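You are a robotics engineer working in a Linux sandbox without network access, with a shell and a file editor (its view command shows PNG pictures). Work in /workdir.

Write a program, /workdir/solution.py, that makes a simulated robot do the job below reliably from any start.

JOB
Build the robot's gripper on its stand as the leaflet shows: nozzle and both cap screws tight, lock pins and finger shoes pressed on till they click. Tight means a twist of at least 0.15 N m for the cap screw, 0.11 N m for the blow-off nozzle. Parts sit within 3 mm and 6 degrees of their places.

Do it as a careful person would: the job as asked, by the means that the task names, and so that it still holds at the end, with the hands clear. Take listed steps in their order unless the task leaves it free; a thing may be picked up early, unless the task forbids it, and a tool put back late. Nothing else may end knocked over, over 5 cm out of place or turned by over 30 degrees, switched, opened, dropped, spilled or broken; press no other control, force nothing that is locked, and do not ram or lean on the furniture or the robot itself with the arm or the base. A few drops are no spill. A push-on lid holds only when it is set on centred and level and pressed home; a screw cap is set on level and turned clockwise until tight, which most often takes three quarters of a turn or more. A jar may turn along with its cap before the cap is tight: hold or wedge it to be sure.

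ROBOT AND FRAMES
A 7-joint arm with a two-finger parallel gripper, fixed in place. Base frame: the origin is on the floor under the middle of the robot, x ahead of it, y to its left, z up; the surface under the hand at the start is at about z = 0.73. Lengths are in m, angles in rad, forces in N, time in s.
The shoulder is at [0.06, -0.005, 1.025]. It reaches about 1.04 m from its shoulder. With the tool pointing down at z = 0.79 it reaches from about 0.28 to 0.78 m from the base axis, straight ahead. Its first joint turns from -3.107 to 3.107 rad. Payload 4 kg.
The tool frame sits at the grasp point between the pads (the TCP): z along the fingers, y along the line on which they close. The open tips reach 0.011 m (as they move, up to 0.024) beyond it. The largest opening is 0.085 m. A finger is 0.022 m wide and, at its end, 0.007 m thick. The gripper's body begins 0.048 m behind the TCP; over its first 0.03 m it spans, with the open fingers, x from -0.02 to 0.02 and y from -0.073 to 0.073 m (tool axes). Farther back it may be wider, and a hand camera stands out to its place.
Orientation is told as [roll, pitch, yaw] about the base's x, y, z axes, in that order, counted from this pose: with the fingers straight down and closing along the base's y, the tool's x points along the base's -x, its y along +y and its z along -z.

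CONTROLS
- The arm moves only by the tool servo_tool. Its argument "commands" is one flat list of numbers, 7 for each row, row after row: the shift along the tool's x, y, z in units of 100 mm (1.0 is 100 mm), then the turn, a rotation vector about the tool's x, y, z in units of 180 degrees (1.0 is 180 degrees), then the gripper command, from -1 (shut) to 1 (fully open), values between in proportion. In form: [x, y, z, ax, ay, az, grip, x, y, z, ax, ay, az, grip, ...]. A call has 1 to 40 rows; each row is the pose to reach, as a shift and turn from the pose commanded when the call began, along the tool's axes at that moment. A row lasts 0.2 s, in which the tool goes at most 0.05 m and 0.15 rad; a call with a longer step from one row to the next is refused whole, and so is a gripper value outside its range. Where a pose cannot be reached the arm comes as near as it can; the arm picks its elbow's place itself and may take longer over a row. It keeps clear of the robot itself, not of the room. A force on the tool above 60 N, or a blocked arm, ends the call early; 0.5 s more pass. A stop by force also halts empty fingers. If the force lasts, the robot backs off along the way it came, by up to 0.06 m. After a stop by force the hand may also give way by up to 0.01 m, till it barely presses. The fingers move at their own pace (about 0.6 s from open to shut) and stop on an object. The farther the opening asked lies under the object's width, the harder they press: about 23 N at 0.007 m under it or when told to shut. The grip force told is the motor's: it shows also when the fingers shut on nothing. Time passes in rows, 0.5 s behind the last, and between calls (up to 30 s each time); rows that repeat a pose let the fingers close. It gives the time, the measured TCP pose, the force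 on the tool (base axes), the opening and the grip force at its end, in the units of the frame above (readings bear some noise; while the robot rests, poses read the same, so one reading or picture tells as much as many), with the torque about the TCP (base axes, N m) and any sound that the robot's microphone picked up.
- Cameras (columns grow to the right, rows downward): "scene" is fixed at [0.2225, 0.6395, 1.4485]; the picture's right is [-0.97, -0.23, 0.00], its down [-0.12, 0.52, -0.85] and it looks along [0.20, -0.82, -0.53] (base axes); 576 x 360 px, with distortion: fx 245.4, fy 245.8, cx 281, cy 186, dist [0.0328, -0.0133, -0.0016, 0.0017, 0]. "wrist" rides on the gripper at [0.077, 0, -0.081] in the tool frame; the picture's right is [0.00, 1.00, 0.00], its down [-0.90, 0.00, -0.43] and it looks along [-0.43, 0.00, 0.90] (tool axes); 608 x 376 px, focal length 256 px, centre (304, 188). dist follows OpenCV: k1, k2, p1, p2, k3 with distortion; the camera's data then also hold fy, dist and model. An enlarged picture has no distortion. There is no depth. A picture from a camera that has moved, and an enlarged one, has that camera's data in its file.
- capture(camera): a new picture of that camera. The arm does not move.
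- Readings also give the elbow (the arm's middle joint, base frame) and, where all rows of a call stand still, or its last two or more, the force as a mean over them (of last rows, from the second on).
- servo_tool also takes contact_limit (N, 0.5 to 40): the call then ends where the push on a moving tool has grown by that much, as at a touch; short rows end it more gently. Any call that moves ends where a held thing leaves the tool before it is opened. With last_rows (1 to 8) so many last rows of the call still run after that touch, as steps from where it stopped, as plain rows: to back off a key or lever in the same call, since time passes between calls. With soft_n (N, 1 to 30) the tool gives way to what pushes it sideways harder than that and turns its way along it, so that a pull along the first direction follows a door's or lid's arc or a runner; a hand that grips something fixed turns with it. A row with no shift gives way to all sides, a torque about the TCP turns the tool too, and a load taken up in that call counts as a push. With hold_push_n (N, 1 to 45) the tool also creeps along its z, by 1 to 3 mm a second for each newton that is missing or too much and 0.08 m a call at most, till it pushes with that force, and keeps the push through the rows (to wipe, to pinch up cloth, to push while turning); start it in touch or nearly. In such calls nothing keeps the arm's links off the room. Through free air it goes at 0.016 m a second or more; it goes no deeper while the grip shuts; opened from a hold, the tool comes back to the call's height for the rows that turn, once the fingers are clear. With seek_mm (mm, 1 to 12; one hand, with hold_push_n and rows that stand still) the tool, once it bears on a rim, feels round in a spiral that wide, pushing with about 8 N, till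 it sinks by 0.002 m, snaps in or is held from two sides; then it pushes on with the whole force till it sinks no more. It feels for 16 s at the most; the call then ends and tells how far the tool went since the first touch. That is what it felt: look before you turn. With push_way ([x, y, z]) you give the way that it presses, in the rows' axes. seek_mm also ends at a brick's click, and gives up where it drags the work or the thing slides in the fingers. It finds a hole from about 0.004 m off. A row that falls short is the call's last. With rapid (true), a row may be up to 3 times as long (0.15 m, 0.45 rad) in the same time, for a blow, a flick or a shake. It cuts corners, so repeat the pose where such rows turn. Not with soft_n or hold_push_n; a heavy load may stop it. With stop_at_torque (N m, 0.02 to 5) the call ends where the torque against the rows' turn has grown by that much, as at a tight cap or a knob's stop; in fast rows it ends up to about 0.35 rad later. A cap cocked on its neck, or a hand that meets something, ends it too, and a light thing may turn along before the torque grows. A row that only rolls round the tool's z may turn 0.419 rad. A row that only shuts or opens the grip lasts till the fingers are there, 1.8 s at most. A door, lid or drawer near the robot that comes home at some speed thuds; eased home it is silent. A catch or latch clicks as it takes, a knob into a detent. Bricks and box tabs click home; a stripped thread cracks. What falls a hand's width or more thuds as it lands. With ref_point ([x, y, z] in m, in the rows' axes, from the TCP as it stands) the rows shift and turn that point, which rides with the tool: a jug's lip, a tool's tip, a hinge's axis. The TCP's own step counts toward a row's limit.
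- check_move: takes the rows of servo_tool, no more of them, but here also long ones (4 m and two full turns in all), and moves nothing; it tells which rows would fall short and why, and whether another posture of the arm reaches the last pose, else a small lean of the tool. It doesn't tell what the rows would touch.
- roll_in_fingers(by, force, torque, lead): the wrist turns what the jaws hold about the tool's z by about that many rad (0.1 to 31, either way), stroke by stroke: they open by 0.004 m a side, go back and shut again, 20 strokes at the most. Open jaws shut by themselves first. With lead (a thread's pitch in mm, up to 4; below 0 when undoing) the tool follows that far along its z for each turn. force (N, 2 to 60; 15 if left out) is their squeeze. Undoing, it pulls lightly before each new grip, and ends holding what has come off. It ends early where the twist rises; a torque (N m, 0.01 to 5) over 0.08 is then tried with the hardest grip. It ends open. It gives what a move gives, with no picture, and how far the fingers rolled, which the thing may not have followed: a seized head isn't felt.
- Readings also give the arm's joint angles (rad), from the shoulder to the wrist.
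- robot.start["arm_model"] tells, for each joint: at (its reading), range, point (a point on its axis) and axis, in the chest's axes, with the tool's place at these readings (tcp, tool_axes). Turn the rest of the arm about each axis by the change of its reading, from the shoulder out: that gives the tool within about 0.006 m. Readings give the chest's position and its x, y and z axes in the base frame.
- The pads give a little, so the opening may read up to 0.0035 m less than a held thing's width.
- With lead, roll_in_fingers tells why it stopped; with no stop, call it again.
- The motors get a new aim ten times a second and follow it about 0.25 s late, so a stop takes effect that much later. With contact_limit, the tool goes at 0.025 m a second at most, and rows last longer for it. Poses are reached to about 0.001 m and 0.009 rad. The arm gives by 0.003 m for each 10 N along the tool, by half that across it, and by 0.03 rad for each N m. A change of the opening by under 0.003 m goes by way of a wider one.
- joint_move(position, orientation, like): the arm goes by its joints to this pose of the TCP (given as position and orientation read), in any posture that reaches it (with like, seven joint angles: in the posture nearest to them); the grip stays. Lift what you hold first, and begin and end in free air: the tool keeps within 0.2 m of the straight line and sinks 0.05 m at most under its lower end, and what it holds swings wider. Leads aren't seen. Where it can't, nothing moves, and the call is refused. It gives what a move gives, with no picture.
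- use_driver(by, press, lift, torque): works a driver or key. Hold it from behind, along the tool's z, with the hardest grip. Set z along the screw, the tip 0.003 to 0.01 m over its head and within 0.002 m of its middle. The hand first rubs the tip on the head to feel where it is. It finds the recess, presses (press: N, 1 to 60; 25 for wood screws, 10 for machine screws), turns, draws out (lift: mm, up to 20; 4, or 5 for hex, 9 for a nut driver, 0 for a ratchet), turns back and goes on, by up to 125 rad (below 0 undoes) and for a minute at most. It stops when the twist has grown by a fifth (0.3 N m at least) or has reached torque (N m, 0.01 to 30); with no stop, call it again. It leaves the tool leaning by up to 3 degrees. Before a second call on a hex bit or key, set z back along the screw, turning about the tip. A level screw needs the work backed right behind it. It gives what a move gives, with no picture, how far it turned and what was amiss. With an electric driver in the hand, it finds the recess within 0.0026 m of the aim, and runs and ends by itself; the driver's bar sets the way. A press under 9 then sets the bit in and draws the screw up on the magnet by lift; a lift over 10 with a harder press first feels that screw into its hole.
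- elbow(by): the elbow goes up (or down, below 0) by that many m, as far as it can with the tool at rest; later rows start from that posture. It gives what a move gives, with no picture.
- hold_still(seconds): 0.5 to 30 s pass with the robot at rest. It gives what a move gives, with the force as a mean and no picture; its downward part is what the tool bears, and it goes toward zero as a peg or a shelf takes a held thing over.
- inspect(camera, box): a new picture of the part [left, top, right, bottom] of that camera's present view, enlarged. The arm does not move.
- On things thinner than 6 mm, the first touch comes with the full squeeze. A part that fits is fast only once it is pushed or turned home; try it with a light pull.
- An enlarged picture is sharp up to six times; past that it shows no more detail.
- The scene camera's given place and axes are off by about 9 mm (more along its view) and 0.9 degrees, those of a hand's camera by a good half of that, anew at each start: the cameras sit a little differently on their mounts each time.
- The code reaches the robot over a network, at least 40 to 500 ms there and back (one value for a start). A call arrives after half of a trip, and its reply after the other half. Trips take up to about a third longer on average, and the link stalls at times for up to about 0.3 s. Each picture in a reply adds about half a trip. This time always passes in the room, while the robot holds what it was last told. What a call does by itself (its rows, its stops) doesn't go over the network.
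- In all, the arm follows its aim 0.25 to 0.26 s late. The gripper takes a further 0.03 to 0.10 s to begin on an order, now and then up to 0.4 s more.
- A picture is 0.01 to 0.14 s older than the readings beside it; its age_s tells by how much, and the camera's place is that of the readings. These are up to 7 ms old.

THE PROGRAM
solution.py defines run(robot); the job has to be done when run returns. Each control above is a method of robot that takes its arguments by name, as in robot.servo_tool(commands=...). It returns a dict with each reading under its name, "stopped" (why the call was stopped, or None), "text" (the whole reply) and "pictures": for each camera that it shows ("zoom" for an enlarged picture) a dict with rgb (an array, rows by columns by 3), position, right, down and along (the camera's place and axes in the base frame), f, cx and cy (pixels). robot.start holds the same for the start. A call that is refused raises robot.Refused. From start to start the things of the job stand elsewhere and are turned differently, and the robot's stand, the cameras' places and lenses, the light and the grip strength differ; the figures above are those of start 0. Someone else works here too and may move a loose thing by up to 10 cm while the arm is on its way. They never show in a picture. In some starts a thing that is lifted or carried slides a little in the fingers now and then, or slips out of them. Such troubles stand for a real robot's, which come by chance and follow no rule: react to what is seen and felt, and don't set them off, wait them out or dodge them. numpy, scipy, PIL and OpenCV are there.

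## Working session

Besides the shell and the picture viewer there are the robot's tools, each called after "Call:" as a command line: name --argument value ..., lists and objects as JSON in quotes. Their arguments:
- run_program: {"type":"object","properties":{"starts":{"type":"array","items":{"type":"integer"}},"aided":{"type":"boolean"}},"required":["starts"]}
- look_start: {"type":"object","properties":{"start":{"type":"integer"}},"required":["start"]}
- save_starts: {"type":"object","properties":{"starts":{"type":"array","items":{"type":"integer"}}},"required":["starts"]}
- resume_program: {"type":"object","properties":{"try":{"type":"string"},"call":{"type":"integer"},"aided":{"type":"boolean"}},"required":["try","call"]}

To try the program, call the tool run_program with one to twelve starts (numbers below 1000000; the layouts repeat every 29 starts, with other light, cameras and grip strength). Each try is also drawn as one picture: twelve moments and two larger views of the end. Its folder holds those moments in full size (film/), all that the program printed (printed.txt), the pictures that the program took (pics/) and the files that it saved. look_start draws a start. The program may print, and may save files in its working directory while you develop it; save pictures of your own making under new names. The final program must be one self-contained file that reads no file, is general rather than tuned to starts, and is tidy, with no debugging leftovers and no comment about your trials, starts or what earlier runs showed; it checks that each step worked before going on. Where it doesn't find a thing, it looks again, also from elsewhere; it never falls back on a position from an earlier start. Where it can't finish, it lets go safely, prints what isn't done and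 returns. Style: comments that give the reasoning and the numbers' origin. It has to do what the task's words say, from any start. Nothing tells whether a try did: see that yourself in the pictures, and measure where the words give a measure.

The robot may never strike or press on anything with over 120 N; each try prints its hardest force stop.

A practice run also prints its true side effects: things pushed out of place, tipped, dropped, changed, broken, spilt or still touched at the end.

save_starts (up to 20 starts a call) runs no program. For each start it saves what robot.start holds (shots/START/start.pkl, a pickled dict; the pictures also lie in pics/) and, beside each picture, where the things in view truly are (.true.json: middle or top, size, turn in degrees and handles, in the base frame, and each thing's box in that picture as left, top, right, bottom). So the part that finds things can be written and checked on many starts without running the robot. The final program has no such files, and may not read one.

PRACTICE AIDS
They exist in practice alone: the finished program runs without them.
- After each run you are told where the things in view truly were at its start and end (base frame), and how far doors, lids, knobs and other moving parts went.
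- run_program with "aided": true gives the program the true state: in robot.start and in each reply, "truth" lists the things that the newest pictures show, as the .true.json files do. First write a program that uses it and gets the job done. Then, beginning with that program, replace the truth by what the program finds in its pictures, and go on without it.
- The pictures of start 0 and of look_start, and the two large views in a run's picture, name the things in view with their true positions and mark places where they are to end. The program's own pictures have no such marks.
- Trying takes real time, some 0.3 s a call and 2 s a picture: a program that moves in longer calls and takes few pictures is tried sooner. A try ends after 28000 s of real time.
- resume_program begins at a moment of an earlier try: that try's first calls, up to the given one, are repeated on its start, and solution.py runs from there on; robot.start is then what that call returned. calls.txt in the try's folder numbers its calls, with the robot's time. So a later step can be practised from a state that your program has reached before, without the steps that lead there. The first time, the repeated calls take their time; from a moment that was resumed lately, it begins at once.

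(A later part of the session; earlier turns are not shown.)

```bash
cd /workdir; cat src/0_head* src/a_geometry* src/b_arm*
```

```text
"""Builds the gripper on its stand as the leaflet shows."""
import functools
import itertools

import cv2
import numpy as np
from scipy.sparse.csgraph import dijkstra
from scipy.spatial.transform import Rotation

# ---------------------------------------------------------------- geometry
# All lengths are in mm and all poses are 4 x 4 matrices; only Arm and View speak in metres.

PI = np.pi
UP = np.array([0.0, 0.0, 1.0])


def unit(v):
    return v / np.maximum(np.linalg.norm(v, axis=-1, keepdims=True), 1e-9)


def shift(x=0.0, y=0.0, z=0.0):
    T = np.eye(4)
    T[:3, 3] = x, y, z
    return T


def turn(x=0.0, y=0.0, z=0.0):
    """The pose turned by the rotation vector (x, y, z)."""
    T = np.eye(4)
    T[:3, :3] = cv2.Rodrigues(np.array([x, y, z], float))[0]
    return T


def frame(x, z, origin):
    """The pose with this z axis and with its x axis as near to x as can be."""
    T = shift(*origin)
    T[:3, 2] = unit(np.asarray(z, float))
    T[:3, 1] = unit(np.cross(T[:3, 2], x))
    T[:3, 0] = np.cross(T[:3, 1], T[:3, 2])
    return T


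def inv(T):
    U = np.eye(4)
    U[:3, :3] = T[:3, :3].T
    U[:3, 3] = -U[:3, :3] @ T[:3, 3]
    return U


def carry(T, points):
    return np.asarray(points, float) @ T[:3, :3].T + T[:3, 3]


def rotation_vector(T):
    return Rotation.from_matrix(T[:3, :3]).as_rotvec()


def angle_between(a, b):
    return float(np.arccos(np.clip(unit(a) @ unit(b), -1, 1)))


def gap(A, B):
    """Distance and angle from one pose to another."""
    D = inv(A) @ B
    return float(np.linalg.norm(D[:3, 3])), float(np.arccos(np.clip((np.trace(D[:3, :3]) - 1) / 2, -1, 1)))


def heading(T):
    return np.arctan2(T[1, 0], T[0, 0])


# ---------------------------------------------------------------- the arm

SHOULDER = np.array([60.0, 0.0, 1025.0])
UPPER_ARM, FOREARM, WRIST_TO_TCP = 421.0, 314.0, 310.0      # between the axes of arm_model
FINGERS_DOWN = np.diag([-1.0, 1.0, -1.0])                   # the tool at orientation [0, 0, 0]
WIDEST = 85.0
BENCH = 730.0


class Trouble(Exception):
    """A step did not work; the text says what was seen or felt."""


def joints_for(T):
    """Joint angles for tool poses with the elbow straight up; NaN where there are none.

    The limits are narrower than the joints' own, so that the arm is never stretched,
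    never has a straight wrist and has room left for corrections.
    """
    w = T[..., :3, 3] - WRIST_TO_TCP * T[..., :3, 2] - SHOULDER
    outward = (w[..., :2] * unit(T[..., :2, 3] - SHOULDER[:2])).sum(-1)
    q1 = np.arctan2(w[..., 1], w[..., 0])
    q4 = np.arccos(np.clip(((w * w).sum(-1) - UPPER_ARM ** 2 - FOREARM ** 2) / (2 * UPPER_ARM * FOREARM), -1, 1))
    q2 = (np.arctan2(np.hypot(w[..., 0], w[..., 1]), w[..., 2])
          - np.arctan2(FOREARM * np.sin(q4), UPPER_ARM + FOREARM * np.cos(q4)))
    c1, s1, c, s = np.cos(q1), np.sin(q1), np.cos(q2 + q4), np.sin(q2 + q4)
    forearm = np.moveaxis(np.array([[c * c1, c * s1, -s], [-s1, c1, 0 * s], [s * c1, s * s1, c]]), (0, 1), (-2, -1))
    M = forearm @ T[..., :3, :3]
    q5, q6 = -np.arctan2(M[..., 1, 2], M[..., 0, 2]), np.arccos(np.clip(M[..., 2, 2], -1, 1))
    q7 = np.arctan2(M[..., 2, 1], M[..., 2, 0])
    within = (outward > 240) & (0.3 < q4) & (q4 < 2.35) & (abs(q5) < 2) & (0.25 < q6) & (q6 < 1.9) & (abs(q7) < 2.75)
    return np.where(within[..., None], np.stack([q1, q2, 0 * q1, q4, q5, q6, q7], -1), np.nan)


def strain(T):
    """How awkward tool poses are for the arm; infinite where they are out of reach."""
    _, q2, _, q4, _, q6, q7 = np.moveaxis(joints_for(T), -1, 0)
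    near_limits = np.maximum(0.1 - q2, 0) + np.maximum(0.6 - q4, 0) + np.maximum(0.55 - q6, 0)
    return np.nan_to_num(2 * near_limits + 0.1 * q7 ** 2, nan=np.inf)


def pose_for(q):
    T = shift(*SHOULDER) @ turn(z=q[0]) @ turn(y=q[1]) @ shift(z=UPPER_ARM) @ turn(y=q[3])
    T = T @ shift(z=FOREARM) @ turn(z=-q[4]) @ turn(y=q[5]) @ turn(z=PI - q[6])
    return T @ shift(z=WRIST_TO_TCP)


def straight(A, B, step=45.0):
    """Poses on the straight line from A (left out) to B, each within a row's limits."""
    D = inv(A) @ B
    v = rotation_vector(D)
    n = max(1, int(np.ceil(max(np.linalg.norm(D[:3, 3]) / step, np.linalg.norm(v) / 0.14))))
    return [A @ shift(*D[:3, 3] * k / n) @ turn(*v * k / n) for k in range(1, n + 1)]


def swing(A, B):
    """Poses from A (left out) to B with all joints turning evenly, so none meets a limit."""
    a, b = joints_for(A), joints_for(B)
    if np.isnan(a + b).any():
        return straight(A, B)
    distance, angle = gap(A, B)
    n = max(0, int(distance / 48) - 1, int(angle / 0.145) - 1)
    while True:
        share = np.cumsum([0.5] + [1.0] * n + [0.6, 0.25, 0.05])     # an abrupt stop makes the arm sway
        poses = [pose_for(a + (b - a) * s / share[-1]) for s in share]
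        steps = np.array([gap(P, Q) for P, Q in zip([A] + poses, poses)])
        excess = (steps / (48.0, 0.145)).max()
        if excess <= 1:
            return poses
        n = max(n + 1, int(n * excess))


class Arm:
    """The robot's controls in mm and poses. `pose` is measured, `aim` is commanded."""

    def __init__(self, robot):
        self.robot, self.bias, self.clicks = robot, np.zeros(3), 0
        self.read(robot.start)
        self.aim = self.pose
        self.opening = WIDEST

    def read(self, reply):
        self.pose = shift(*np.array(reply["position"]) * 1000 + self.bias)
        self.pose[:3, :3] = Rotation.from_euler("xyz", reply["orientation"]).as_matrix() @ FINGERS_DOWN
        self.joints = np.array(reply["joint angles"])
        self.width = reply["gripper_width"] * 1000
        self.force = np.array(reply["contact_force"])
        self.stopped = reply["stopped"] or ""
        self.clicks += any(line.startswith("heard") and ("snap" in line or "click" in line)
                           for line in reply["text"].splitlines())

    def rebase(self, offset):
        """Shifts the frame in which the poses are told."""
        self.bias, self.pose, self.aim = self.bias + offset, shift(*offset) @ self.pose, shift(*offset) @ self.aim

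    def control(self, name, **arguments):
        """Runs a control that moves the tool in a way of its own."""
        self.read(getattr(self.robot, name)(**arguments))
        self.aim = self.pose

    def follow(self, poses, opening=None, **options):
        """Goes through the poses; tells whether it came to the last one without a stop."""
        self.opening = self.opening if opening is None else float(np.clip(opening, 0, WIDEST))
        grip = 2 * self.opening / WIDEST - 1
        for first in range(0, len(poses), 40):
            chunk, back = poses[first:first + 40], inv(self.aim)
            rows = [[*(back @ T)[:3, 3] / 100, *rotation_vector(back @ T) / PI, grip] for T in chunk]
            self.read(self.robot.servo_tool(commands=[float(x) for x in np.ravel(rows)], **options))
            distance, angle = gap(self.pose, chunk[-1])
            if self.stopped or distance > 4 or angle > 0.04:
                self.aim = self.pose
                return False
            self.aim = chunk[-1]
        return True

    def move(self, T, opening=None, step=45.0, rest=0, **options):
        return self.follow(straight(self.aim, T, step) + [T] * rest, opening, **options)

    def settle(self, T, **options):
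        """Goes to T and corrects what the readings show to be off; aims are rounded to 1 mm."""
        for _ in range(3):
            if not self.move(T, rest=2, **options) and self.stopped:
                return False
            distance, angle = gap(self.pose, T)
            if distance < 1.0 and angle < 0.009:
                return True
            self.aim = self.pose
        return distance < 2.5 and angle < 0.02

    def press(self, way, force, poses, **options):
        """Pushes this way with a force, through these poses or for so many rows."""
        poses = [self.aim] * poses if isinstance(poses, int) else poses
        self.follow(poses, hold_push_n=force, push_way=(way @ self.aim[:3, :3]).tolist(), **options)
        self.aim = self.pose

    def raise_elbow(self, allowed):
        """The elbow drifts sideways over time, and reach is planned with it up. Tells whether it had to move."""
        drifted = abs(self.joints[2] * np.sin(self.joints[1])) > allowed
        if drifted:
            self.control("elbow", by=0.1)
        return drifted

    def unfold(self, T):
        """Goes to T by the joints, into the posture that joints_for describes."""
        angles = Rotation.from_matrix(T[:3, :3] @ FINGERS_DOWN).as_euler("xyz")
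        self.control("joint_move", position=((T[:3, 3] - self.bias) / 1000).tolist(),
                     orientation=angles.tolist(), like=joints_for(T).tolist())
        self.aim = T
```

```bash
cd /workdir; cat src/c_shapes*
```

```text
# ---------------------------------------------------------------- the things

# Materials. Steel shows as BRIGHT where it faces up, as DIM on a standing rod, as SHEEN on a
# lying one, and else as MIRROR, which may look like anything round it.
(MAT, SLATE, CREAM, PAPER, BLACK, BRIGHT, MIRROR, DIM, SHEEN, HOLE, BLUE, RED, ORANGE, YELLOW, BRASS, GREEN,
 STEEL, HAND) = range(18)
VAGUE = (MIRROR, DIM, SHEEN)


def box(x0, x1, y0, y1, z0, z1, material):
    return (x0 + x1) / 2, (y0 + y1) / 2, abs(x1 - x0) / 2, abs(y1 - y0) / 2, z0, z1, 0, material


def rod(x, y, radius, z0, z1, material):
    return x, y, radius, radius, z0, z1, 1, material


def bevelled(solid, size):
    """Solids that together have the outline of this one with its edges cut."""
    x, y, hx, hy, z0, z1, is_round, material = solid
    widths = [(hx, hy)] if is_round else [(hx, hy - size), (hx - size, hy)]
    return ([(x, y, a, b, z0 + size, z1 - size, is_round, material) for a, b in widths]
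            + [(x, y, hx - size, hy - size, z0, z1, is_round, material)])


class Shape:
    """A rigid thing made of boxes and upright rods, with round marks (holes) on its faces."""

    def __init__(self, name, solids, marks=()):
        self.name = name
        self.solids = np.array(solids, float)
        self.marks = np.array(marks, float).reshape(-1, 5)              # x, y, z, radius, material
        x, y, hx, hy, z0, z1 = self.solids[:, :6].T
        self.low, self.high = np.c_[x - hx, y - hy, z0], np.c_[x + hx, y + hy, z1]
        self.round = self.solids[:, 6] > 0
        self.middle = (self.low.min(0) + self.high.max(0)) / 2
        self.radius = np.linalg.norm(self.high.max(0) - self.middle)
        self.spins = bool(self.round.all() and not self.solids[:, :2].any())

    @staticmethod
    def rim(solid, spacing):
        """Points round a solid's outline, and the outline's direction at each."""
        x, y, hx, hy, _, _, is_round = solid[:7]
        if is_round:
            a = np.linspace(0, 2 * PI, max(12, int(2 * PI * hx / spacing)), endpoint=False)
            return np.c_[x + hx * np.cos(a), y + hx * np.sin(a)], np.c_[-np.sin(a), np.cos(a)]
        corners = np.array([x, y]) + np.array([[-1, -1], [1, -1], [1, 1], [-1, 1], [-1, -1]]) * (hx, hy)
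        sides = [np.linspace(a, b, max(2, int(np.linalg.norm(b - a) / spacing)), endpoint=False)
                 for a, b in zip(corners, corners[1:])]
        return np.vstack(sides), np.vstack([unit(s[1] - s[0]) + 0 * s for s in sides])

    def corners(self):
        rims = [(self.rim(solid, 1e3)[0], z) for solid in self.solids for z in solid[4:6]]
        return np.vstack([np.c_[rim, np.full(len(rim), z)] for rim, z in rims])

    def skin(self):
        """Points on the surface, so dense that no finger fits between them."""
        return self.surface(float(np.clip(self.radius / 25, 2.5, 12)))

    def surface(self, spacing):
        points = []
        for solid in self.solids:
            x, y, hx, hy, z0, z1, is_round = solid[:7]
            rim = self.rim(solid, spacing)[0]
            cap = np.mgrid[-hx:hx:1.6 * spacing, -hy:hy:1.6 * spacing].reshape(2, -1).T
            cap = (cap[np.hypot(*cap.T) < hx] if is_round else cap) + (x, y)
            layers = [(rim, z) for z in np.linspace(z0, z1, 2 + int((z1 - z0) / (1.6 * spacing)))]
            points += [np.c_[p, np.full(len(p), z)] for p, z in layers + [(cap, z0), (cap, z1)]]
        points = np.vstack(points)
        return points[self.distance(points) > -0.01]

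    def edges(self):
        """Points and directions along the edges that are the same from every side."""
        spacing = float(np.clip(self.radius / 14, 1.0, 5))
        points, ways = [], []
        circles = [rod(x, y, r, z, z, material) for x, y, z, r, material in self.marks]
        for solid in [*self.solids, *circles]:
            rim, way = self.rim(solid, spacing)
            corner = np.zeros(len(rim), bool) if solid[6] else (way != np.roll(way, 1, 0)).any(1)
            for z in {solid[4], solid[5]}:
                points.append(np.c_[rim, np.full(len(rim), z)][~corner])
                ways.append(np.c_[way, np.zeros(len(way))][~corner])
            for z in np.arange(solid[4] + spacing, solid[5] - spacing / 2, spacing):
                points.append(np.c_[rim, np.full(len(rim), z)][corner])
                ways.append(np.tile(UP, (corner.sum(), 1)))
        return np.vstack(points), np.vstack(ways)

    def flanks(self, eye):
        """Points and directions along the two sides of each rod as it is seen from eye."""
        points = [np.zeros((0, 3))]
        for x, y, r, _, z0, z1 in self.solids[self.round, :6]:
            towards = np.arctan2(eye[1] - y, eye[0] - x)
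            spread = np.arccos(min(1.0, r / (np.hypot(eye[0] - x, eye[1] - y) + 1e-9)))
            z = np.arange(z0 + 1, z1 - 0.5, float(np.clip(self.radius / 14, 1.0, 5)))
            points += [np.c_[np.tile((x + r * np.cos(a), y + r * np.sin(a)), (len(z), 1)), z]
                       for a in (towards - spread, towards + spread)]
        points = np.vstack(points)
        return points, np.tile(UP, (len(points), 1))

    def distance(self, points, solids=slice(None)):
        """How far each point lies outside the shape, or some of its solids (below 0: inside)."""
        low, high, is_round = self.low[solids], self.high[solids], self.round[solids]
        offset, half = points[:, None] - (low + high) / 2, (high - low) / 2
        out = np.abs(offset) - half
        if is_round.any():
            out[:, is_round, 0] = np.hypot(*offset[:, is_round, :2].T).T - half[is_round, 0]
            out[:, is_round, 1] = -1e3
        return (np.sqrt((np.maximum(out, 0) ** 2).sum(2)) + np.minimum(out.max(2), 0)).min(1)

    def nearest(self, points, enough):
        """The least distance of the points, up to enough. Boxes round both sort out what is far."""
        solids = np.ones(len(self.solids), bool)
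        for _ in range(2):
            low, high = self.low[solids].min(0) - enough, self.high[solids].max(0) + enough
            points = points[((points > low) & (points < high)).all(1)]
            if not len(points):
                return enough
            solids = ((self.low < points.max(0) + enough) & (self.high > points.min(0) - enough)).all(1)
            if not solids.any():
                return enough
        return min(enough, self.distance(points, solids).min())

    def hit(self, eye, rays, up):
        """For unit rays from eye: the length to the first hit (inf for none) and the material there."""
        rays = np.where(np.abs(rays) < 1e-9, 1e-9, rays)
        a, b = (self.low - eye) / rays[:, None], (self.high - eye) / rays[:, None]
        enter, leave = np.minimum(a, b), np.maximum(a, b)
        if self.round.any():
            offset, flat = eye[:2] - self.solids[self.round, :2], (rays[:, :2] ** 2).sum(1)[:, None]
            half = -(rays[:, :2] @ offset.T) / flat
            square = half ** 2 - ((offset ** 2).sum(1) - self.solids[self.round, 2] ** 2) / flat
            root = np.where(square > 0, np.sqrt(np.abs(square)), -1.0)
            enter[:, self.round, :2], leave[:, self.round, :2] = (half - root)[..., None], (half + root)[..., None]
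        length = enter.max(2)
        length[(length > leave.min(2)) | (length < 0)] = np.inf
        each, first = np.arange(len(rays)), length.argmin(1)
        length, face = length[each, first], enter[each, first].argmax(1)
        points = eye + rays * np.minimum(length, 1e4)[:, None]
        rise = -np.sign(rays[each, face]) * up[face]
        curved = self.round[first] & (face < 2)
        rise[curved] = unit(points[curved, :2] - self.solids[first[curved], :2]) @ up[:2]
        material = self.solids[first, 7].astype(int)
        material = np.select([material != STEEL, rise > 0.9, ~curved], [material, BRIGHT, MIRROR],
                             DIM if abs(up[2]) > 0.8 else SHEEN)
        for x, y, z, r, paint in self.marks:
            material[(np.hypot(points[:, 0] - x, points[:, 1] - y) < r) & (np.abs(points[:, 2] - z) < 0.1)] = paint
        return length, material


def both(make):
    """The solids that make(side) gives for the left and for the right side."""
    return make(-1) + make(1)


# Sizes as measured in close pictures. Each origin lies in the middle of the foot; x runs along
# the stand towards the nozzle. The stand's origin lies under its flange, the plate's in its big hole.
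STAND = Shape("stand",
              [box(-89, 119, -54, 54, 0, 10, SLATE), rod(0, 0, 40, 10, 40, STEEL), rod(0, 0, 9.6, 40, 50, STEEL),
               rod(-24, 0, 3, 40, 48, STEEL), box(-18, 48, -51.5, -42, 10, 10.1, MIRROR)]         # the last is lettering
              + both(lambda s: [rod(x, 18 * s, 7, 10, 40, STEEL) for x in (-68, 97.5)]),
              [(35 * np.cos(a), 35 * np.sin(a), 40, 2.6, HOLE) for a in np.radians([60, 90, 120, 240, 270, 300])]
              + both(lambda s: [(x, 45 * s, 10, 4.2, HOLE) for x in (-80.5, 110)]))
# The tray's holes for each kind of part: their places, their radius and how deep the part sinks in.
TRAY_HOLES = {"lock pin": ([(-66, 0), (-22, 0)], 4.1, 18), "jaw sensor": ([(22, 0), (66, 0)], 7.1, 14),
              "dowel": ([(-66, -48), (-22, -48)], 6.1, 10), "cap screw": ([(22, -48), (66, -48)], 4.5, 11),
              "nozzle": ([(66, 48)], 5.5, 11)}
TRAY = Shape("tray", [box(-97.2, 97.2, -77.8, 77.8, 0, 28, CREAM)],
             [(x, y, 28, r, HOLE) for holes, r, _ in TRAY_HOLES.values() for x, y in holes]
             + both(lambda s: [(x, 70.2 * s, 28, 3.6, HOLE) for x in (-90.2, 90.2)]))
HOLDER = Shape("key holder", [box(-28, 28, -22, 22, 0, 34, CREAM)],
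               [(0, 0, 34, 4.6, HOLE)] + both(lambda s: [(x, 14.5 * s, 34, 3.4, HOLE) for x in (-20, 20)]))
LEAFLET = Shape("leaflet", [box(-210, 210, 0, 12, 0, 297, PAPER)])
KEY = Shape("hex key", [rod(0, 0, 3.2, 0, 84, STEEL), rod(0, 0, 5.2, 84, 94, GREEN), rod(0, 0, 6.6, 94, 104, GREEN),
                        *bevelled(box(-36, 36, -9, 9, 104, 124, GREEN), 3)])
PLATE = Shape("adapter plate", [box(-80.5, 112.5, -27, 27, 0, 14, BLUE)],
              [(0, 0, 14, 10.5, HOLE), (0, 0, 0, 10.5, HOLE), (-24, 0, 14, 3.7, HOLE), (97.5, 0, 14, 5.4, HOLE)]
              + both(lambda s: [(38 * s, -11, 14, 5.6, HOLE), (66 * s, 0, 14, 4, HOLE)]))
BODY = Shape("gripper body",
             [box(-52, 52, -22, 22, 0, 39, STEEL), box(-14, 14, -9, 9, 39, 40.5, BLACK)]
             + both(lambda s: [box(52 * s, 78 * s, -13.5, 13.5, 0, 8, STEEL), rod(21 * s, 0, 3, 46, 53, STEEL),
                               box(14 * s, 52 * s, -15.5, 15.5, 39, 46, BLACK),
                               box(14 * s, 52 * s, 12.5, 15.5, 46, 50, BLACK),
                               box(14 * s, 52 * s, -15.5, -12.5, 46, 50, BLACK),
                               box(13 * s, 35 * s, -44, -22, 8, 26, BLACK)]),
             both(lambda s: [(66 * s, 0, 8, 4.6, HOLE), (42 * s, 0, 46, 3.8, HOLE)]))
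FINGER = Shape("finger", [box(-19, 19, -12, 12, 0, 12, STEEL), box(-19, -7, -12, 12, 12, 44, STEEL),
                          box(-17, -9, -8, 8, 44, 56, STEEL)], [(9, 0, 12, 4, HOLE)])
DOWEL = Shape("dowel", bevelled(rod(0, 0, 5, 0, 26, STEEL), 1), [(0, 0, z, 5, DIM) for z in (1, 25)])
SCREW = Shape("cap screw", [rod(0, 0, 3.7, 0, 18, BLACK), rod(0, 0, 6.5, 18, 26, BLACK)])
NOZZLE = Shape("nozzle", [rod(0, 0, 4.7, 0, 11, BRASS), *bevelled(rod(0, 0, 10, 11, 65, BRASS), 1.2)]
               + [rod(0, 0, 5.4 - 0.9 * k, 65 + 4.5 * k, 69.5 + 4.5 * k, BRASS) for k in range(4)])
SENSOR = Shape("jaw sensor", [rod(0, 0, 5.7, 0, 14, MIRROR), rod(0, 0, 8.6, 14, 17, MIRROR),
                              *bevelled(rod(0, 0, 7, 17, 43, YELLOW), 1.2)])
PIN = Shape("lock pin", [rod(0, 0, 3, 0, 18, STEEL), *bevelled(rod(0, 0, 8, 18, 35, RED), 1.2)])
SHOE = Shape("finger shoe", bevelled(box(-8, 8, -12, 12, 0, 19, ORANGE), 1))


class Thing:
    def __init__(self, shape, pose):
        self.shape, self.pose, self.belief = shape, pose, 1.0

    @property
    def upright(self):
        return self.pose[2, 2] > 0.95

    @property
    def middle(self):
        return carry(self.pose, self.shape.middle)

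    def skin(self):
        return carry(self.pose, self.shape.skin)

    def distance(self, points):
        return self.shape.distance(carry(inv(self.pose), points))


def cast(things, eye, rays):
    """What unit rays from eye meet first: the length, the material and the thing's index (-1: none)."""
    length, material, owner = np.full(len(rays), np.inf), np.full(len(rays), MAT), np.full(len(rays), -1)
    for index, thing in enumerate(things):
        offset = thing.middle - eye
        near = np.flatnonzero(offset @ offset - (rays @ offset) ** 2 < thing.shape.radius ** 2)
        if len(near):
            R = thing.pose[:3, :3]
            hit, paint = thing.shape.hit((eye - thing.pose[:3, 3]) @ R, rays[near] @ R, R[2])
            first = hit < length[near]
            length[near[first]], material[near[first]], owner[near[first]] = hit[first], paint[first], index
    return length, material, owner


def tip_reach(opening):
    """How far the finger tips lie beyond the TCP: they swing on links 57.5 mm long."""
    return np.sqrt(57.5 ** 2 - (opening / 2 - 5.7) ** 2) - 33.0


@functools.lru_cache(None)
def hand_shape(narrow, wide):
    """The room that the hand takes, in the tool's frame, at any opening from narrow to wide."""
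    inner, outer, tip = narrow / 2, wide / 2, tip_reach(narrow)
    return Shape("hand", both(lambda s: [
        box(-11, 11, s * inner, s * (outer + 7.5), tip - 40, tip, HAND),                 # pad
        box(-11, 11, s * inner, s * (outer + 13.5), tip - 40, tip - 4, HAND),            # its bracket
        box(-13.5, 13.5, s * (inner + 3), s * (outer + 19), tip - 50, tip - 20, HAND),
        box(-13.5, 13.5, s * (inner + 3), s * (outer + 32), tip - 60, tip - 34, HAND),   # knuckle
        box(-20, 20, s * inner, s * (outer + 20), tip - 80, tip - 42, HAND)])            # inner link
        + [box(-20, 20, -73, 73, -110, -48, HAND), box(-56, -30, -20, 20, -130, -70, HAND),       # body
           box(30, 100, -15, 15, -125, -75, HAND), box(30, 82, -47, 47, -170, -132, HAND),        # camera
           rod(0, 0, 43, -260, -66, HAND), rod(0, 0, 52, -360, -260, HAND)])                      # wrist
```

```bash
cd /workdir; cat src/d_vision*
```

```text
# ---------------------------------------------------------------- seeing

# A colour is (a, b, light): the logs of red / green, blue / green and the brightness. Pictures are
# first scaled till the bench mat has its usual RGB, which cancels the camera's cast and exposure.
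# Then grey has a = b = 0 and the mat has light = 0.
MAT_RGB = np.array([92, 112, 91], np.float32)
# Per material: two ends of the line of its hues, its range of light and its usual light.
LOOKS = np.array([
    (-0.21, -0.23, -0.15, -0.15, -0.9, 0.2, 0.0),     # MAT
    (-0.09, -0.03, -0.03, 0.02, -0.6, 0.2, -0.1),     # SLATE
    (0.03, -0.16, 0.02, -0.05, -0.3, 0.9, 0.5),       # CREAM
    (0.03, -0.14, 0.00, 0.00, -0.9, 0.9, 0.5),        # PAPER
    (-0.04, -0.03, 0.02, 0.05, -4.0, -0.3, -0.8),     # BLACK
    (-0.03, -0.03, 0.02, 0.02, 0.3, 2.0, 0.6),        # BRIGHT
    (-0.17, -0.17, 0.00, 0.02, -1.6, 0.6, -0.5),      # MIRROR
    (-0.17, -0.17, 0.00, 0.02, -1.6, 0.3, -0.45),     # DIM
    (0.04, -0.13, 0.00, 0.00, -0.6, 0.7, -0.1),       # SHEEN
    (-0.17, -0.17, 0.00, 0.02, -4.0, 0.0, -0.9),      # HOLE
    (-0.19, 0.20, -0.60, 0.55, -1.2, 0.4, 0.0),       # BLUE
    (0.25, -0.09, 1.25, -0.22, -1.2, 0.4, 0.0),       # RED
    (0.30, -0.27, 0.72, -0.90, -0.9, 0.5, 0.0),       # ORANGE
    (0.08, -0.40, 0.18, -1.50, -0.9, 0.7, 0.0),       # YELLOW
    (0.10, -0.30, 0.33, -1.30, -0.9, 0.7, 0.0),       # BRASS
    (-0.42, -0.34, -1.10, -0.64, -1.0, 0.4, 0.0)])    # GREEN


def misfit(colours, material):
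    """From 0 (looks like the material) to 1 (not at all); material may differ pixel by pixel."""
    look = LOOKS[material]
    start, line = look[..., :2], look[..., 2:4] - look[..., :2]
    hue, light = colours[..., :2], colours[..., 2]
    along = np.clip(((hue - start) * line).sum(-1) / (line ** 2).sum(-1), 0, 1)
    nearest = start + along[..., None] * line
    leeway = 0.05 + 0.14 * np.linalg.norm(nearest, axis=-1) + 0.12 * np.maximum(-light - 0.5, 0)
    off = ((hue - nearest) ** 2).sum(-1) / leeway ** 2
    off += ((light - np.clip(light, look[..., 4], look[..., 5])) / 0.22) ** 2
    floor = np.where((material >= MIRROR) & (material <= HOLE), 0.25, 0.0)      # these fit too much
    return floor + (1 - floor) * (1 - np.exp(-off))


def tones(colours):
    """Colours with the saturation squashed, so that a thing's lit and shaded sides read alike."""
    hue = colours[..., :2]
    return np.concatenate([hue / np.sqrt((hue ** 2).sum(-1, keepdims=True) + 0.09), 0.7 * colours[..., 2:]], -1)


def contrasts():
    """For each two materials the step in tones to be expected between them; zero where none is sure."""
    usual = tones(np.c_[(LOOKS[:, :2] + LOOKS[:, 2:4]) / 2, LOOKS[:, 6]])
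    table = np.zeros((HAND + 1, HAND + 1, 3))
    for a, b in itertools.permutations(range(len(LOOKS)), 2):
        step = usual[a] - usual[b]
        if HOLE in (a, b):
            step = step * (0, 0, 1) * (not {a, b} & {MAT, BLACK, *VAGUE})
        elif max(a, b) >= BLUE:
            step = step * (1, 1, BLACK in (a, b))
        elif MIRROR in (a, b):
            step = step * (BRIGHT in (a, b))
        elif {a, b} == {SHEEN, MAT}:
            step = step * (1, 1, 0)
        elif DIM in (a, b):
            step = step * (0, 0, 1) * (not {a, b} & {SLATE, BLACK})
        table[a, b] = step * (np.linalg.norm(step) > 0.25)
    return table


CONTRAST = contrasts()


class Camera:
    """What all wrist pictures share: the errors of the mount and of the height, and the colour of the mat."""

    MOUNT = frame((0, 1, 0), (-0.4303, 0, 0.9027), (76.9, 0, -81.5))

    def __init__(self, rgb):
        self.error, self.rise = np.eye(4), 0.0
        pixels = rgb[::4, ::4].reshape(-1, 3).astype(np.float32)
        green = (pixels[:, 1] > 1.07 * pixels[:, 0]) & (pixels[:, 1] > 1.11 * pixels[:, 2])
        self.gain = MAT_RGB / np.median(pixels[green if green.any() else ~green], axis=0)


class View:
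    """One picture of the wrist camera."""

    def __init__(self, picture, camera, opening):
        self.rgb, self.f, self.camera = picture["rgb"], picture["f"], camera
        self.centre = np.array([picture["cx"], picture["cy"]]) - 0.5
        self.size = np.array(self.rgb.shape[1::-1])
        self.given = frame(picture["right"], picture["along"], np.array(picture["position"]) * 1000)
        self.hand = Thing(hand_shape(round(opening), round(opening)), shift(z=camera.rise) @ self.given @ inv(camera.MOUNT))
        self.exposure = 0.0
        sample = self.colour_of(self.rgb[::6, ::6])
        mat = np.linalg.norm(sample[..., :2] - self.colour_of(MAT_RGB / camera.gain)[:2], axis=-1) < 0.05
        if mat.mean() > 0.25:
            self.exposure = float(np.clip(np.percentile(sample[mat, 2], 60), -0.3, 0.3))

    @property
    def pose(self):
        return shift(z=self.camera.rise) @ self.given @ self.camera.error

    def colour_of(self, rgb):
        scaled = np.minimum(rgb * self.camera.gain, 255 * self.camera.gain.min())       # burnt-out white stays white
        red, green, blue = np.moveaxis(np.log(scaled + 8), -1, 0)                       # 8 calms the grain in black
        light = (red + green + blue) / 3 - np.log(MAT_RGB + 8).mean() - self.exposure
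        return np.stack([red - green, blue - green, light], -1)

    def colours(self, pixels, blur=1):
        rgb = cv2.blur(self.rgb, (blur, blur)) if blur > 1 else self.rgb
        return self.colour_of(cv2.remap(rgb, pixels.astype(np.float32), None, cv2.INTER_LINEAR,
                                        borderMode=cv2.BORDER_REPLICATE))

    def pixels(self, points):
        local = carry(inv(self.pose), points)
        return self.centre + self.f * local[..., :2] / np.maximum(local[..., 2:], 1.0)

    def rays(self, pixels):
        flat = (np.asarray(pixels, float) - self.centre) / self.f
        return unit(np.concatenate([flat, np.ones_like(flat[..., :1])], -1)) @ self.pose[:3, :3].T

    def within(self, pixels, margin=0.0):
        return ((pixels >= margin) & (pixels <= self.size - 1 - margin)).all(-1)

    def grain(self, point):
        """The size of a pixel at the point."""
        return max(carry(inv(self.pose), point)[2], 1.0) / self.f

    def shows(self, thing):
        """Whether a good part of the thing is in the picture."""
        return bool(self.within(self.pixels(thing.middle), -0.3 * thing.shape.radius / self.grain(thing.middle)))


class Outline:
    """The edges of a thing that should be seen in a view, and the search for them."""

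    def __init__(self, thing, view, others):
        self.thing, self.view, self.grain = thing, view, view.grain(thing.middle)
        eye, scene = view.pose[:3, 3], [thing, view.hand, *others]
        flanks = thing.shape.flanks(carry(inv(thing.pose), eye))
        points, ways = (np.vstack(pair) for pair in zip(thing.shape.edges, flanks))
        world = carry(thing.pose, points)
        pixels, far = view.pixels(world), np.linalg.norm(world - eye, axis=1)
        along = view.pixels(carry(thing.pose, points + ways)) - pixels
        keep = view.within(pixels, 3) & (np.linalg.norm(along, axis=1) * self.grain > 0.15)
        keep[keep] = cast(scene, eye, unit(world[keep] - eye))[0] > far[keep] - 0.4
        points, pixels, far, normals = points[keep], pixels[keep], far[keep], unit(along[keep])[:, ::-1] * (1, -1)
        aside = normals * max(1.5, 0.7 / self.grain)
        length, material, owner = (x.reshape(2, -1) for x in
                                   cast(scene, eye, view.rays(np.vstack([pixels + aside, pixels - aside]))))
        steps = CONTRAST[material[0], material[1]]
        keep = steps.any(1) & (owner == 0).any(0) & ((owner == 0) | (length > far - 3)).all(0)
        self.points, self.normals, self.steps = points[keep], normals[keep], steps[keep]
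        self.pair = (material.min(0) * HAND + material.max(0))[keep]
        self.outward = np.sign(material[0] - material[1])[keep]

    def search(self, reach):
        """How far (mm) along its normal each edge is found, and how strong it is (1: as expected)."""
        stride = max(1.0, reach / self.grain / 8)
        offsets = np.arange(-2 - (n := max(2, round(reach / self.grain / stride))), n + 3) * stride
        pixels = self.view.pixels(carry(self.thing.pose, self.points))
        profile = tones(self.view.colours(pixels[:, None] + self.normals[:, None] * offsets[:, None]))
        signal = (profile * self.steps[:, None]).sum(2) / (self.steps ** 2).sum(1)[:, None]
        rise = (signal[:, 4:] + 2 * signal[:, 3:-1] - 2 * signal[:, 1:-3] - signal[:, :-4]) / 3
        offsets, each = offsets[2:-2], np.arange(len(rise))
        peaks = np.where((rise[:, 1:-1] >= rise[:, 2:]) & (rise[:, 1:-1] >= rise[:, :-2]), rise[:, 1:-1], 0)
        best = 1 + (np.minimum(peaks, 0.8) * np.exp(-(offsets[1:-1] / offsets[-1]) ** 2)).argmax(1)
        before, top, after = (rise[each, best + k] for k in (-1, 0, 1))
        fine = np.clip((after - before) / np.maximum(2 * (2 * top - after - before), 1e-6), -0.5, 0.5)
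        return (offsets[best] + fine * stride) * self.grain, peaks[each, best - 1]

    def agreement(self):
        """The share of the edges that is found where it should be."""
        leeway = max(0.6, 1.2 * self.grain)
        offset, strength = self.search(2 * leeway)
        return float(np.mean(np.clip(strength / 0.35, 0, 1) * np.exp(-0.5 * (offset / leeway) ** 2)))


def fit(thing, views, others, reach, leeway=(20, 20, 0.2, 0.002, 0.002, 1), axes=np.eye(3), calibrate=False):
    """Moves the thing till its edges lie on those in the views; returns the share that does.

    reach (mm) is how far off it may be. leeway tells how freely it shifts along and turns about
    the axes; the default is that of a thing at rest on a known surface. With calibrate, the error
    of the camera's mount is found as well.
    """
    spread = np.r_[leeway, (6, 6, 6, 0.012, 0.012, 0.012) if calibrate else ()]
    moved, outlines = np.zeros(len(spread)), []
    for round_, reach in enumerate(np.geomspace(max(reach, 1.0), 0.8, 3 + int(2 * np.log(max(reach, 1.0))))):
        if round_ % 2 == 0:
            outlines = [o for o in (Outline(thing, v, others) for v in views if v.shows(thing)) if len(o.points) > 5]
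        if not outlines:
            return 0.0
        # Blur and bevels move all edges between two materials alike; each such pair gets its own unknown.
        pairs = np.unique(np.concatenate([o.pair for o in outlines]))
        rows, errors, weights, scales = [], [], [], []
        for o in outlines:
            offset, strength = o.search(reach)
            world, C = carry(thing.pose, o.points), o.view.pose
            local = carry(inv(C), world)
            normal = np.c_[o.normals, -(o.normals * local[:, :2]).sum(1) / local[:, 2]]
            normal *= o.view.f * o.grain / local[:, 2:]
            way = normal @ C[:3, :3].T
            mount = [-normal, np.cross(normal, local)] if calibrate else []
            rows.append(np.hstack([way @ axes, np.cross(world - thing.middle, way) @ axes, *mount,
                                   (o.pair[:, None] == pairs) * o.outward[:, None]]))
            errors.append(offset)
            sigma = max(0.15, 0.6 * o.grain)
            weights.append(np.clip(strength / 0.5, 0, 1) ** 2 * min(1, 30 / len(offset)) / sigma ** 2)
            scales.append(np.full(len(offset), max(reach / 3, sigma)))
        J, error, weight, scale = np.vstack(rows), *map(np.concatenate, (errors, weights, scales))
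        prior = np.r_[spread, np.full(len(pairs), 0.25)] ** -2
        step = np.zeros(J.shape[1])
        for widen in (3, 1.5, 1, 1):
            w = weight / (1 + ((error - J @ step) / scale / widen) ** 2) ** 2
            step = np.linalg.solve(J.T @ (J * w[:, None]) + np.diag(prior),
                                   J.T @ (w * error) - prior * np.r_[moved, np.zeros(len(pairs))])
        moved += step[:len(moved)]
        middle = thing.middle
        thing.pose = shift(*middle + axes @ step[:3]) @ turn(*axes @ step[3:6]) @ shift(*-middle) @ thing.pose
        if calibrate:
            camera = views[0].camera
            camera.error = camera.error @ shift(*step[6:9]) @ turn(*step[9:12])
    return float(np.average([o.agreement() for o in outlines], weights=[len(o.points) for o in outlines]))


class Patch:
    """A coarse cut-out of a view round a point, to try how well a shape would explain it."""

    def __init__(self, view, point, shape, others, span=0.0):
        self.eye, self.shape = view.pose[:3, 3], shape
        grain = max(shape.radius / 16, view.grain(point))
        self.half, self.slack = int(shape.radius / grain) + 3, int(span / grain)
        steps = np.arange(-self.half - self.slack, self.half + self.slack + 1) * grain
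        across = frame(view.pose[:3, 0], point - self.eye, point)
        points = carry(across, np.dstack([*np.meshgrid(steps, steps), np.zeros((len(steps),) * 2)]))
        self.rays, pixels = unit(points - self.eye), view.pixels(points)
        colours = view.colours(pixels, int(grain / view.grain(point)) | 1)
        self.length, material, _ = (x.reshape(pixels.shape[:2]) for x in
                                    cast([view.hand, *others], self.eye, self.rays.reshape(-1, 3)))
        self.seen = view.within(pixels) & (material != HAND)
        self.unexplained = misfit(colours, np.where(self.seen, material, MAT)) * self.seen
        materials = {*shape.solids[:, 7].astype(int), *shape.marks[:, 4].astype(int)}
        materials = materials - {STEEL} | {BRIGHT, *VAGUE} if STEEL in materials else materials
        self.gains = {m: np.maximum(self.unexplained - misfit(colours, m), 0 if m in VAGUE else -1) * self.seen
                      for m in materials}

    def match(self, pose):
        """The pose shifted level to where it explains most, and how much that is (1: all of the shape)."""
        thing, size = Thing(self.shape, pose), 2 * self.half + 1
        window = np.s_[self.slack:self.slack + size, self.slack:self.slack + size]
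        length, material, _ = (x.reshape(size, size) for x in cast([thing], self.eye, self.rays[window].reshape(-1, 3)))
        inside = np.isfinite(length) & ((length < self.length[window]) | (self.slack > 0))
        # What is left unexplained right beside the shape speaks against it.
        border = cv2.dilate(inside.astype(np.uint8), np.ones((5, 5), np.uint8)) > inside
        layers = [(gain, inside & (material == m)) for m, gain in self.gains.items()]
        score = sum(cv2.matchTemplate(image.astype(np.float32), mask.astype(np.float32), cv2.TM_CCORR)
                    for image, mask in layers + [(-0.4 * self.unexplained, border)])
        row, column = np.unravel_index(score.argmax(), score.shape)
        ray = self.rays[row + self.half, column + self.half]
        middle = self.eye + ray * (thing.middle[2] - self.eye[2]) / ray[2]
        telling = inside & self.seen[window] & ~np.isin(material, VAGUE)
        return shift(*middle - thing.middle) @ pose, score.max(), int(telling.sum())


def explains(thing, views, others):
    """How much better the views are understood with the thing than without: 1 is as much as can be."""
    gain = area = 0.0
    for view in views:
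        _, score, pixels = Patch(view, thing.middle, thing.shape, others).match(thing.pose)
        gain, area = gain + score, area + pixels
    return gain / max(area, 20)


def belief(thing, views, others, reach, **options):
    """Fits the thing and tells how surely it is there, by its edges and by its colours."""
    edges = fit(thing, views, others, reach, **options)
    return edges * float(np.clip(explains(thing, [v for v in views if v.shows(thing)], others) / 0.4, 0, 1))


def blobs(view, material, things, smallest, largest):
    """Rays to the middles of the stains of a material that the things do not account for."""
    rgb = cv2.resize(view.rgb, None, fx=0.5, fy=0.5, interpolation=cv2.INTER_AREA)
    colours = view.colour_of(rgb)
    wrong = misfit(colours, material)
    rows, columns = np.nonzero(wrong < 0.5)
    expected = cast([view.hand, *things], view.pose[:3, 3], view.rays(2 * np.c_[columns, rows] + 0.5))[1]
    better = misfit(colours[rows, columns], np.minimum(expected, GREEN)) - wrong[rows, columns] > 0.35
    mask = np.zeros(wrong.shape, np.uint8)
    mask[rows, columns] = better & (expected != HAND) & (expected != PAPER)
    mask = cv2.morphologyEx(mask, cv2.MORPH_OPEN, np.ones((2, 2), np.uint8))
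    _, _, stats, centres = cv2.connectedComponentsWithStats(cv2.dilate(mask, np.ones((3, 3), np.uint8)))
    found = []
    for (left, top, width, height, area), centre in zip(stats[1:], centres[1:]):
        ray = view.rays(2 * centre + 0.5)
        if ray[2] < -0.4:
            area = area * (2 * view.grain(view.pose[:3, 3] + ray * (BENCH - view.pose[2, 3]) / ray[2])) ** 2
            cut = min(left, top) == 0 or left + width == mask.shape[1] or top + height == mask.shape[0]
            if smallest < area < largest:
                found.append((ray, area, cut))
    return found


SURE, LIKELY = 0.5, 0.2         # beliefs: true finds mostly score over 0.6, look-alikes under 0.3
LYING, UPSIDE_DOWN = turn(y=PI / 2), turn(x=PI)
# Per shape: the material that gives it away, the middle and area of that material's stain, and
# the ways in which it can lie besides standing.
SIGNS = {
    STAND: (BRIGHT, (0, 0, 40), 5000, []),
    TRAY: (CREAM, (0, 0, 28), 28000, []),
    HOLDER: (CREAM, (0, 0, 30), 2400, []),
    KEY: (GREEN, (0, 0, 116), 1500, [turn(x=1.515)]),
    PLATE: (BLUE, (16, 0, 10), 10000, []),
    BODY: (BLACK, (0, -10, 35), 2500, [turn(x=-PI / 2)]),
    FINGER: (BRIGHT, (0, 0, 20), 600, [turn(x=PI / 2), turn(x=-PI / 2), turn(y=-PI / 2), turn(y=2.1)]),
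    NOZZLE: (BRASS, (0, 0, 45), 600, [LYING]),
    SHOE: (ORANGE, (0, 0, 10), 450, [LYING, turn(x=PI / 2)]),
    SENSOR: (YELLOW, (0, 0, 32), 250, [turn(y=1.62), UPSIDE_DOWN]),
    PIN: (RED, (0, 0, 27), 270, [LYING, UPSIDE_DOWN]),
    SCREW: (BLACK, (0, 0, 20), 150, [turn(y=1.39), UPSIDE_DOWN]),
    DOWEL: (BRIGHT, (0, 0, 25), 100, [LYING])}


def at_rest(shape, rest):
    """The pose of the shape, turned like this, on a surface at height 0."""
    return shift(z=-carry(rest, shape.skin)[:, 2].min()) @ rest


def supported(thing, things):
    """The pose of a loose thing shifted up or down till it rests on the bench, on a flat top or in its hole of the tray.

    In any other hole, whose depth is not known, it stays where it is.
    """
    lowest, floor = thing.skin()[:, 2].min(), BENCH
    standing = thing.pose[2, 2] > 0.6
    above = np.r_[(thing.pose[:3, 3] if standing else thing.middle)[:2], thing.middle[2] + 10]
    for below in (t for t in things if t.shape in (STAND, TRAY, PLATE, HOLDER)):
        (length,), (material,), _ = cast([below], above, -UP[None])
        floor = max(floor, above[2] - length)
        if below.shape is TRAY and thing.shape.name in TRAY_HOLES and standing:
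            holes, radius, depth = TRAY_HOLES[thing.shape.name]
            if np.linalg.norm(carry(inv(below.pose), above)[:2] - holes, axis=1).min() < radius:
                return shift(z=BENCH + 28 - depth - lowest) @ thing.pose
        if material == HOLE and standing and lowest < floor:
            return thing.pose
    return shift(z=floor - lowest) @ thing.pose


def guesses(shape, view, ray, things):
    """Poses that would put a stain of the shape on this ray, the likeliest first."""
    _, stain, _, rests = SIGNS[shape]
    eye, starts = view.pose[:3, 3], []
    for rest in [at_rest(shape, rest) for rest in (np.eye(4), *rests)]:
        lowered, heights = eye - carry(rest, stain)[2] * UP, [BENCH]
        for floor in (t for t in things if t.shape in (STAND, TRAY, PLATE, HOLDER)):
            length = cast([floor], lowered, ray[None])[0][0]
            heights += [lowered[2] + ray[2] * length] if np.isfinite(length) else []
            if floor.shape is TRAY and shape.name in TRAY_HOLES and rest[2, 2] > 0.9:
                if floor.distance(eye + ray[None] * (BENCH + 28 - lowered[2]) / ray[2])[0] < 25:
                    heights.append(BENCH + 28 - TRAY_HOLES[shape.name][2])
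        starts += [shift(z=height) @ rest for height in heights]
    ranked = []
    for start in starts:
        point = eye + ray * (carry(start, shape.middle)[2] - eye[2]) / ray[2]
        patch = Patch(view, point, shape, things, span=max(8, 0.6 * shape.radius))
        yaws = [0] if shape.spins and abs(start[2, 2]) > 0.9 else np.arange(0, 2 * PI, PI / 12)
        poses = [turn(z=yaw) @ start for yaw in yaws]
        matches = [patch.match(shift(*point - carry(pose, shape.middle)) @ pose)[:2] for pose in poses]
        ranked += sorted(matches, key=lambda match: -match[1])[:2 if rests else 4]
    best = max(score for _, score in ranked)
    ranked.sort(key=lambda match: -match[1] * (1.5 if match[0][2, 2] > 0.9 else 1))
    return [pose for pose, score in ranked[:6] if score > 0.45 * best > 0]


def best_views(thing, views, count=4):
    return sorted((v for v in views if v.within(v.pixels(thing.middle), 8)), key=lambda v: v.grain(thing.middle))[:count]


def search(shape, views, things, wanted, allowed=lambda point: True):
    """Likely things of this shape that the views show besides the known ones, the surest first."""
    material, _, area, _ = SIGNS[shape]
    seeds = [(cut, -min(size, area) * ray[2] ** 2, view, ray) for view in views
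             for ray, size, cut in blobs(view, material, things, area / 5, area * 5)]
    found, tried = [], []
    for _, _, view, ray in sorted(seeds, key=lambda seed: seed[:2]):
        sure = [thing for thing in found if thing.belief > SURE]
        if len(sure) >= wanted or len(tried) >= 24:
            break
        eye = view.pose[:3, 3]
        spot = eye + ray * (BENCH + shape.middle[2] - eye[2]) / ray[2]
        if (not allowed(spot) or sum(np.linalg.norm(spot - old) < shape.radius for old in tried) > 1
                or any(np.linalg.norm(np.cross(t.middle - eye, ray)) < 0.8 * shape.radius for t in sure)):
            continue
        tried.append(spot)
        for pose in guesses(shape, view, ray, things + sure):
            thing = Thing(shape, pose)
            thing.belief = belief(thing, best_views(thing, views), things + sure, 3 + shape.radius / 8,
                                  leeway=(20, 20, 4, 0.002, 0.002, 1)) * (1.0 if thing.upright else 0.75)
            rivals = [f for f in found if np.linalg.norm(f.middle - thing.middle) < 0.9 * shape.radius]
            if thing.belief > max([LIKELY] + [rival.belief for rival in rivals]):
                found = [f for f in found if f not in rivals] + [thing]
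    return sorted(found, key=lambda f: -f.belief)


def find_leaflet(views, stand, things):
    """The leaflet, which leans back by 27 degrees somewhere behind the stand; views[0] is a wide one."""
    leaflet = Thing(LEAFLET, stand.pose @ shift(y=200) @ turn(x=-0.468))
    for span in (200, 60):
        patch, middle = Patch(views[0], leaflet.middle, LEAFLET, things, span), leaflet.middle
        leaflet.pose = max((patch.match(shift(*middle) @ turn(z=yaw) @ shift(*-middle) @ leaflet.pose)
                            for yaw in np.linspace(-1, 1, 9) * span / 500), key=lambda match: match[1])[0]
    leaflet.belief = fit(leaflet, views, things, 25, leeway=(40, 40, 0.2, 0.002, 0.002, 1))
    return leaflet


def hollow(pose, view):
    """Whether the face at the foot of a shoe with this pose is darker in its middle than round its rim."""
    middle, rim = np.mgrid[-2:3, -6:7, 0:1].T[0], np.mgrid[-6:7:12, -9:10, 0:1].T[0]
    middle, rim = (np.median(view.colours(view.pixels(carry(pose, points)))[..., 2]) for points in (middle, rim))
    return rim - middle > 0.3


def socket_heading(screw, view):
    """The way in which a flat of the screw's socket faces; round the socket's rim it is darkest at the flats."""
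    a = np.linspace(0, 2 * PI, 72, endpoint=False)
    rings = carry(screw.pose, (0, 0, 26)) + np.arange(2.7, 4.1, 0.15)[:, None, None] * np.c_[np.cos(a), np.sin(a), 0 * a]
    return np.angle(-(view.colours(view.pixels(rings))[..., 2] * np.exp(6j * a)).sum()) / 6


def find_tip(pose, view):
    """Where the tip of an upright key near this pose is seen against the tray, at the same height; or None.

    The shaft mirrors the tray and is only a little darker, but its edges are sharper than any shadow's.
    """
    def sharp(image):
        return cv2.GaussianBlur(image, (0, 0), 0.4 / grain) - cv2.GaussianBlur(image, (0, 0), 0.15 / grain)

    def bar(low):
        a = (np.arange(6) + 0.5) * PI / 3
        corners = carry(pose, [(3.46 * np.cos(b), 3.46 * np.sin(b), z) for b in a for z in (low, 40)])
        hull = cv2.convexHull(np.int32(16 * (view.pixels(corners) - view.pixels(pose[:3, 3]) + half)))
        return sharp(cv2.fillConvexPoly(np.zeros((2 * half + 1,) * 2, np.float32), hull, 1.0, shift=4))

    grain = view.grain(pose[:3, 3])
    half = int(5.5 / grain)
    pattern = bar(-40) / 2 - bar(0)         # the sides count against a place where they go on past the tip
    colours = view.colour_of(view.rgb).astype(np.float32)
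    handle = cv2.blur(np.float32(colours[..., 0] < -0.3), (half // 3,) * 2) > 0.02
    edges = np.clip(sharp(colours[..., 2]), -0.03, 0.03) * ~handle
    _, score, _, corner = cv2.minMaxLoc(cv2.matchTemplate(edges, pattern, cv2.TM_CCOEFF_NORMED))
    eye, ray = view.pose[:3, 3], view.rays(np.add(corner, half))
    return eye + ray * (pose[2, 3] - eye[2]) / ray[2] if score > 0.3 else None      # a true tip scores over 0.4
```

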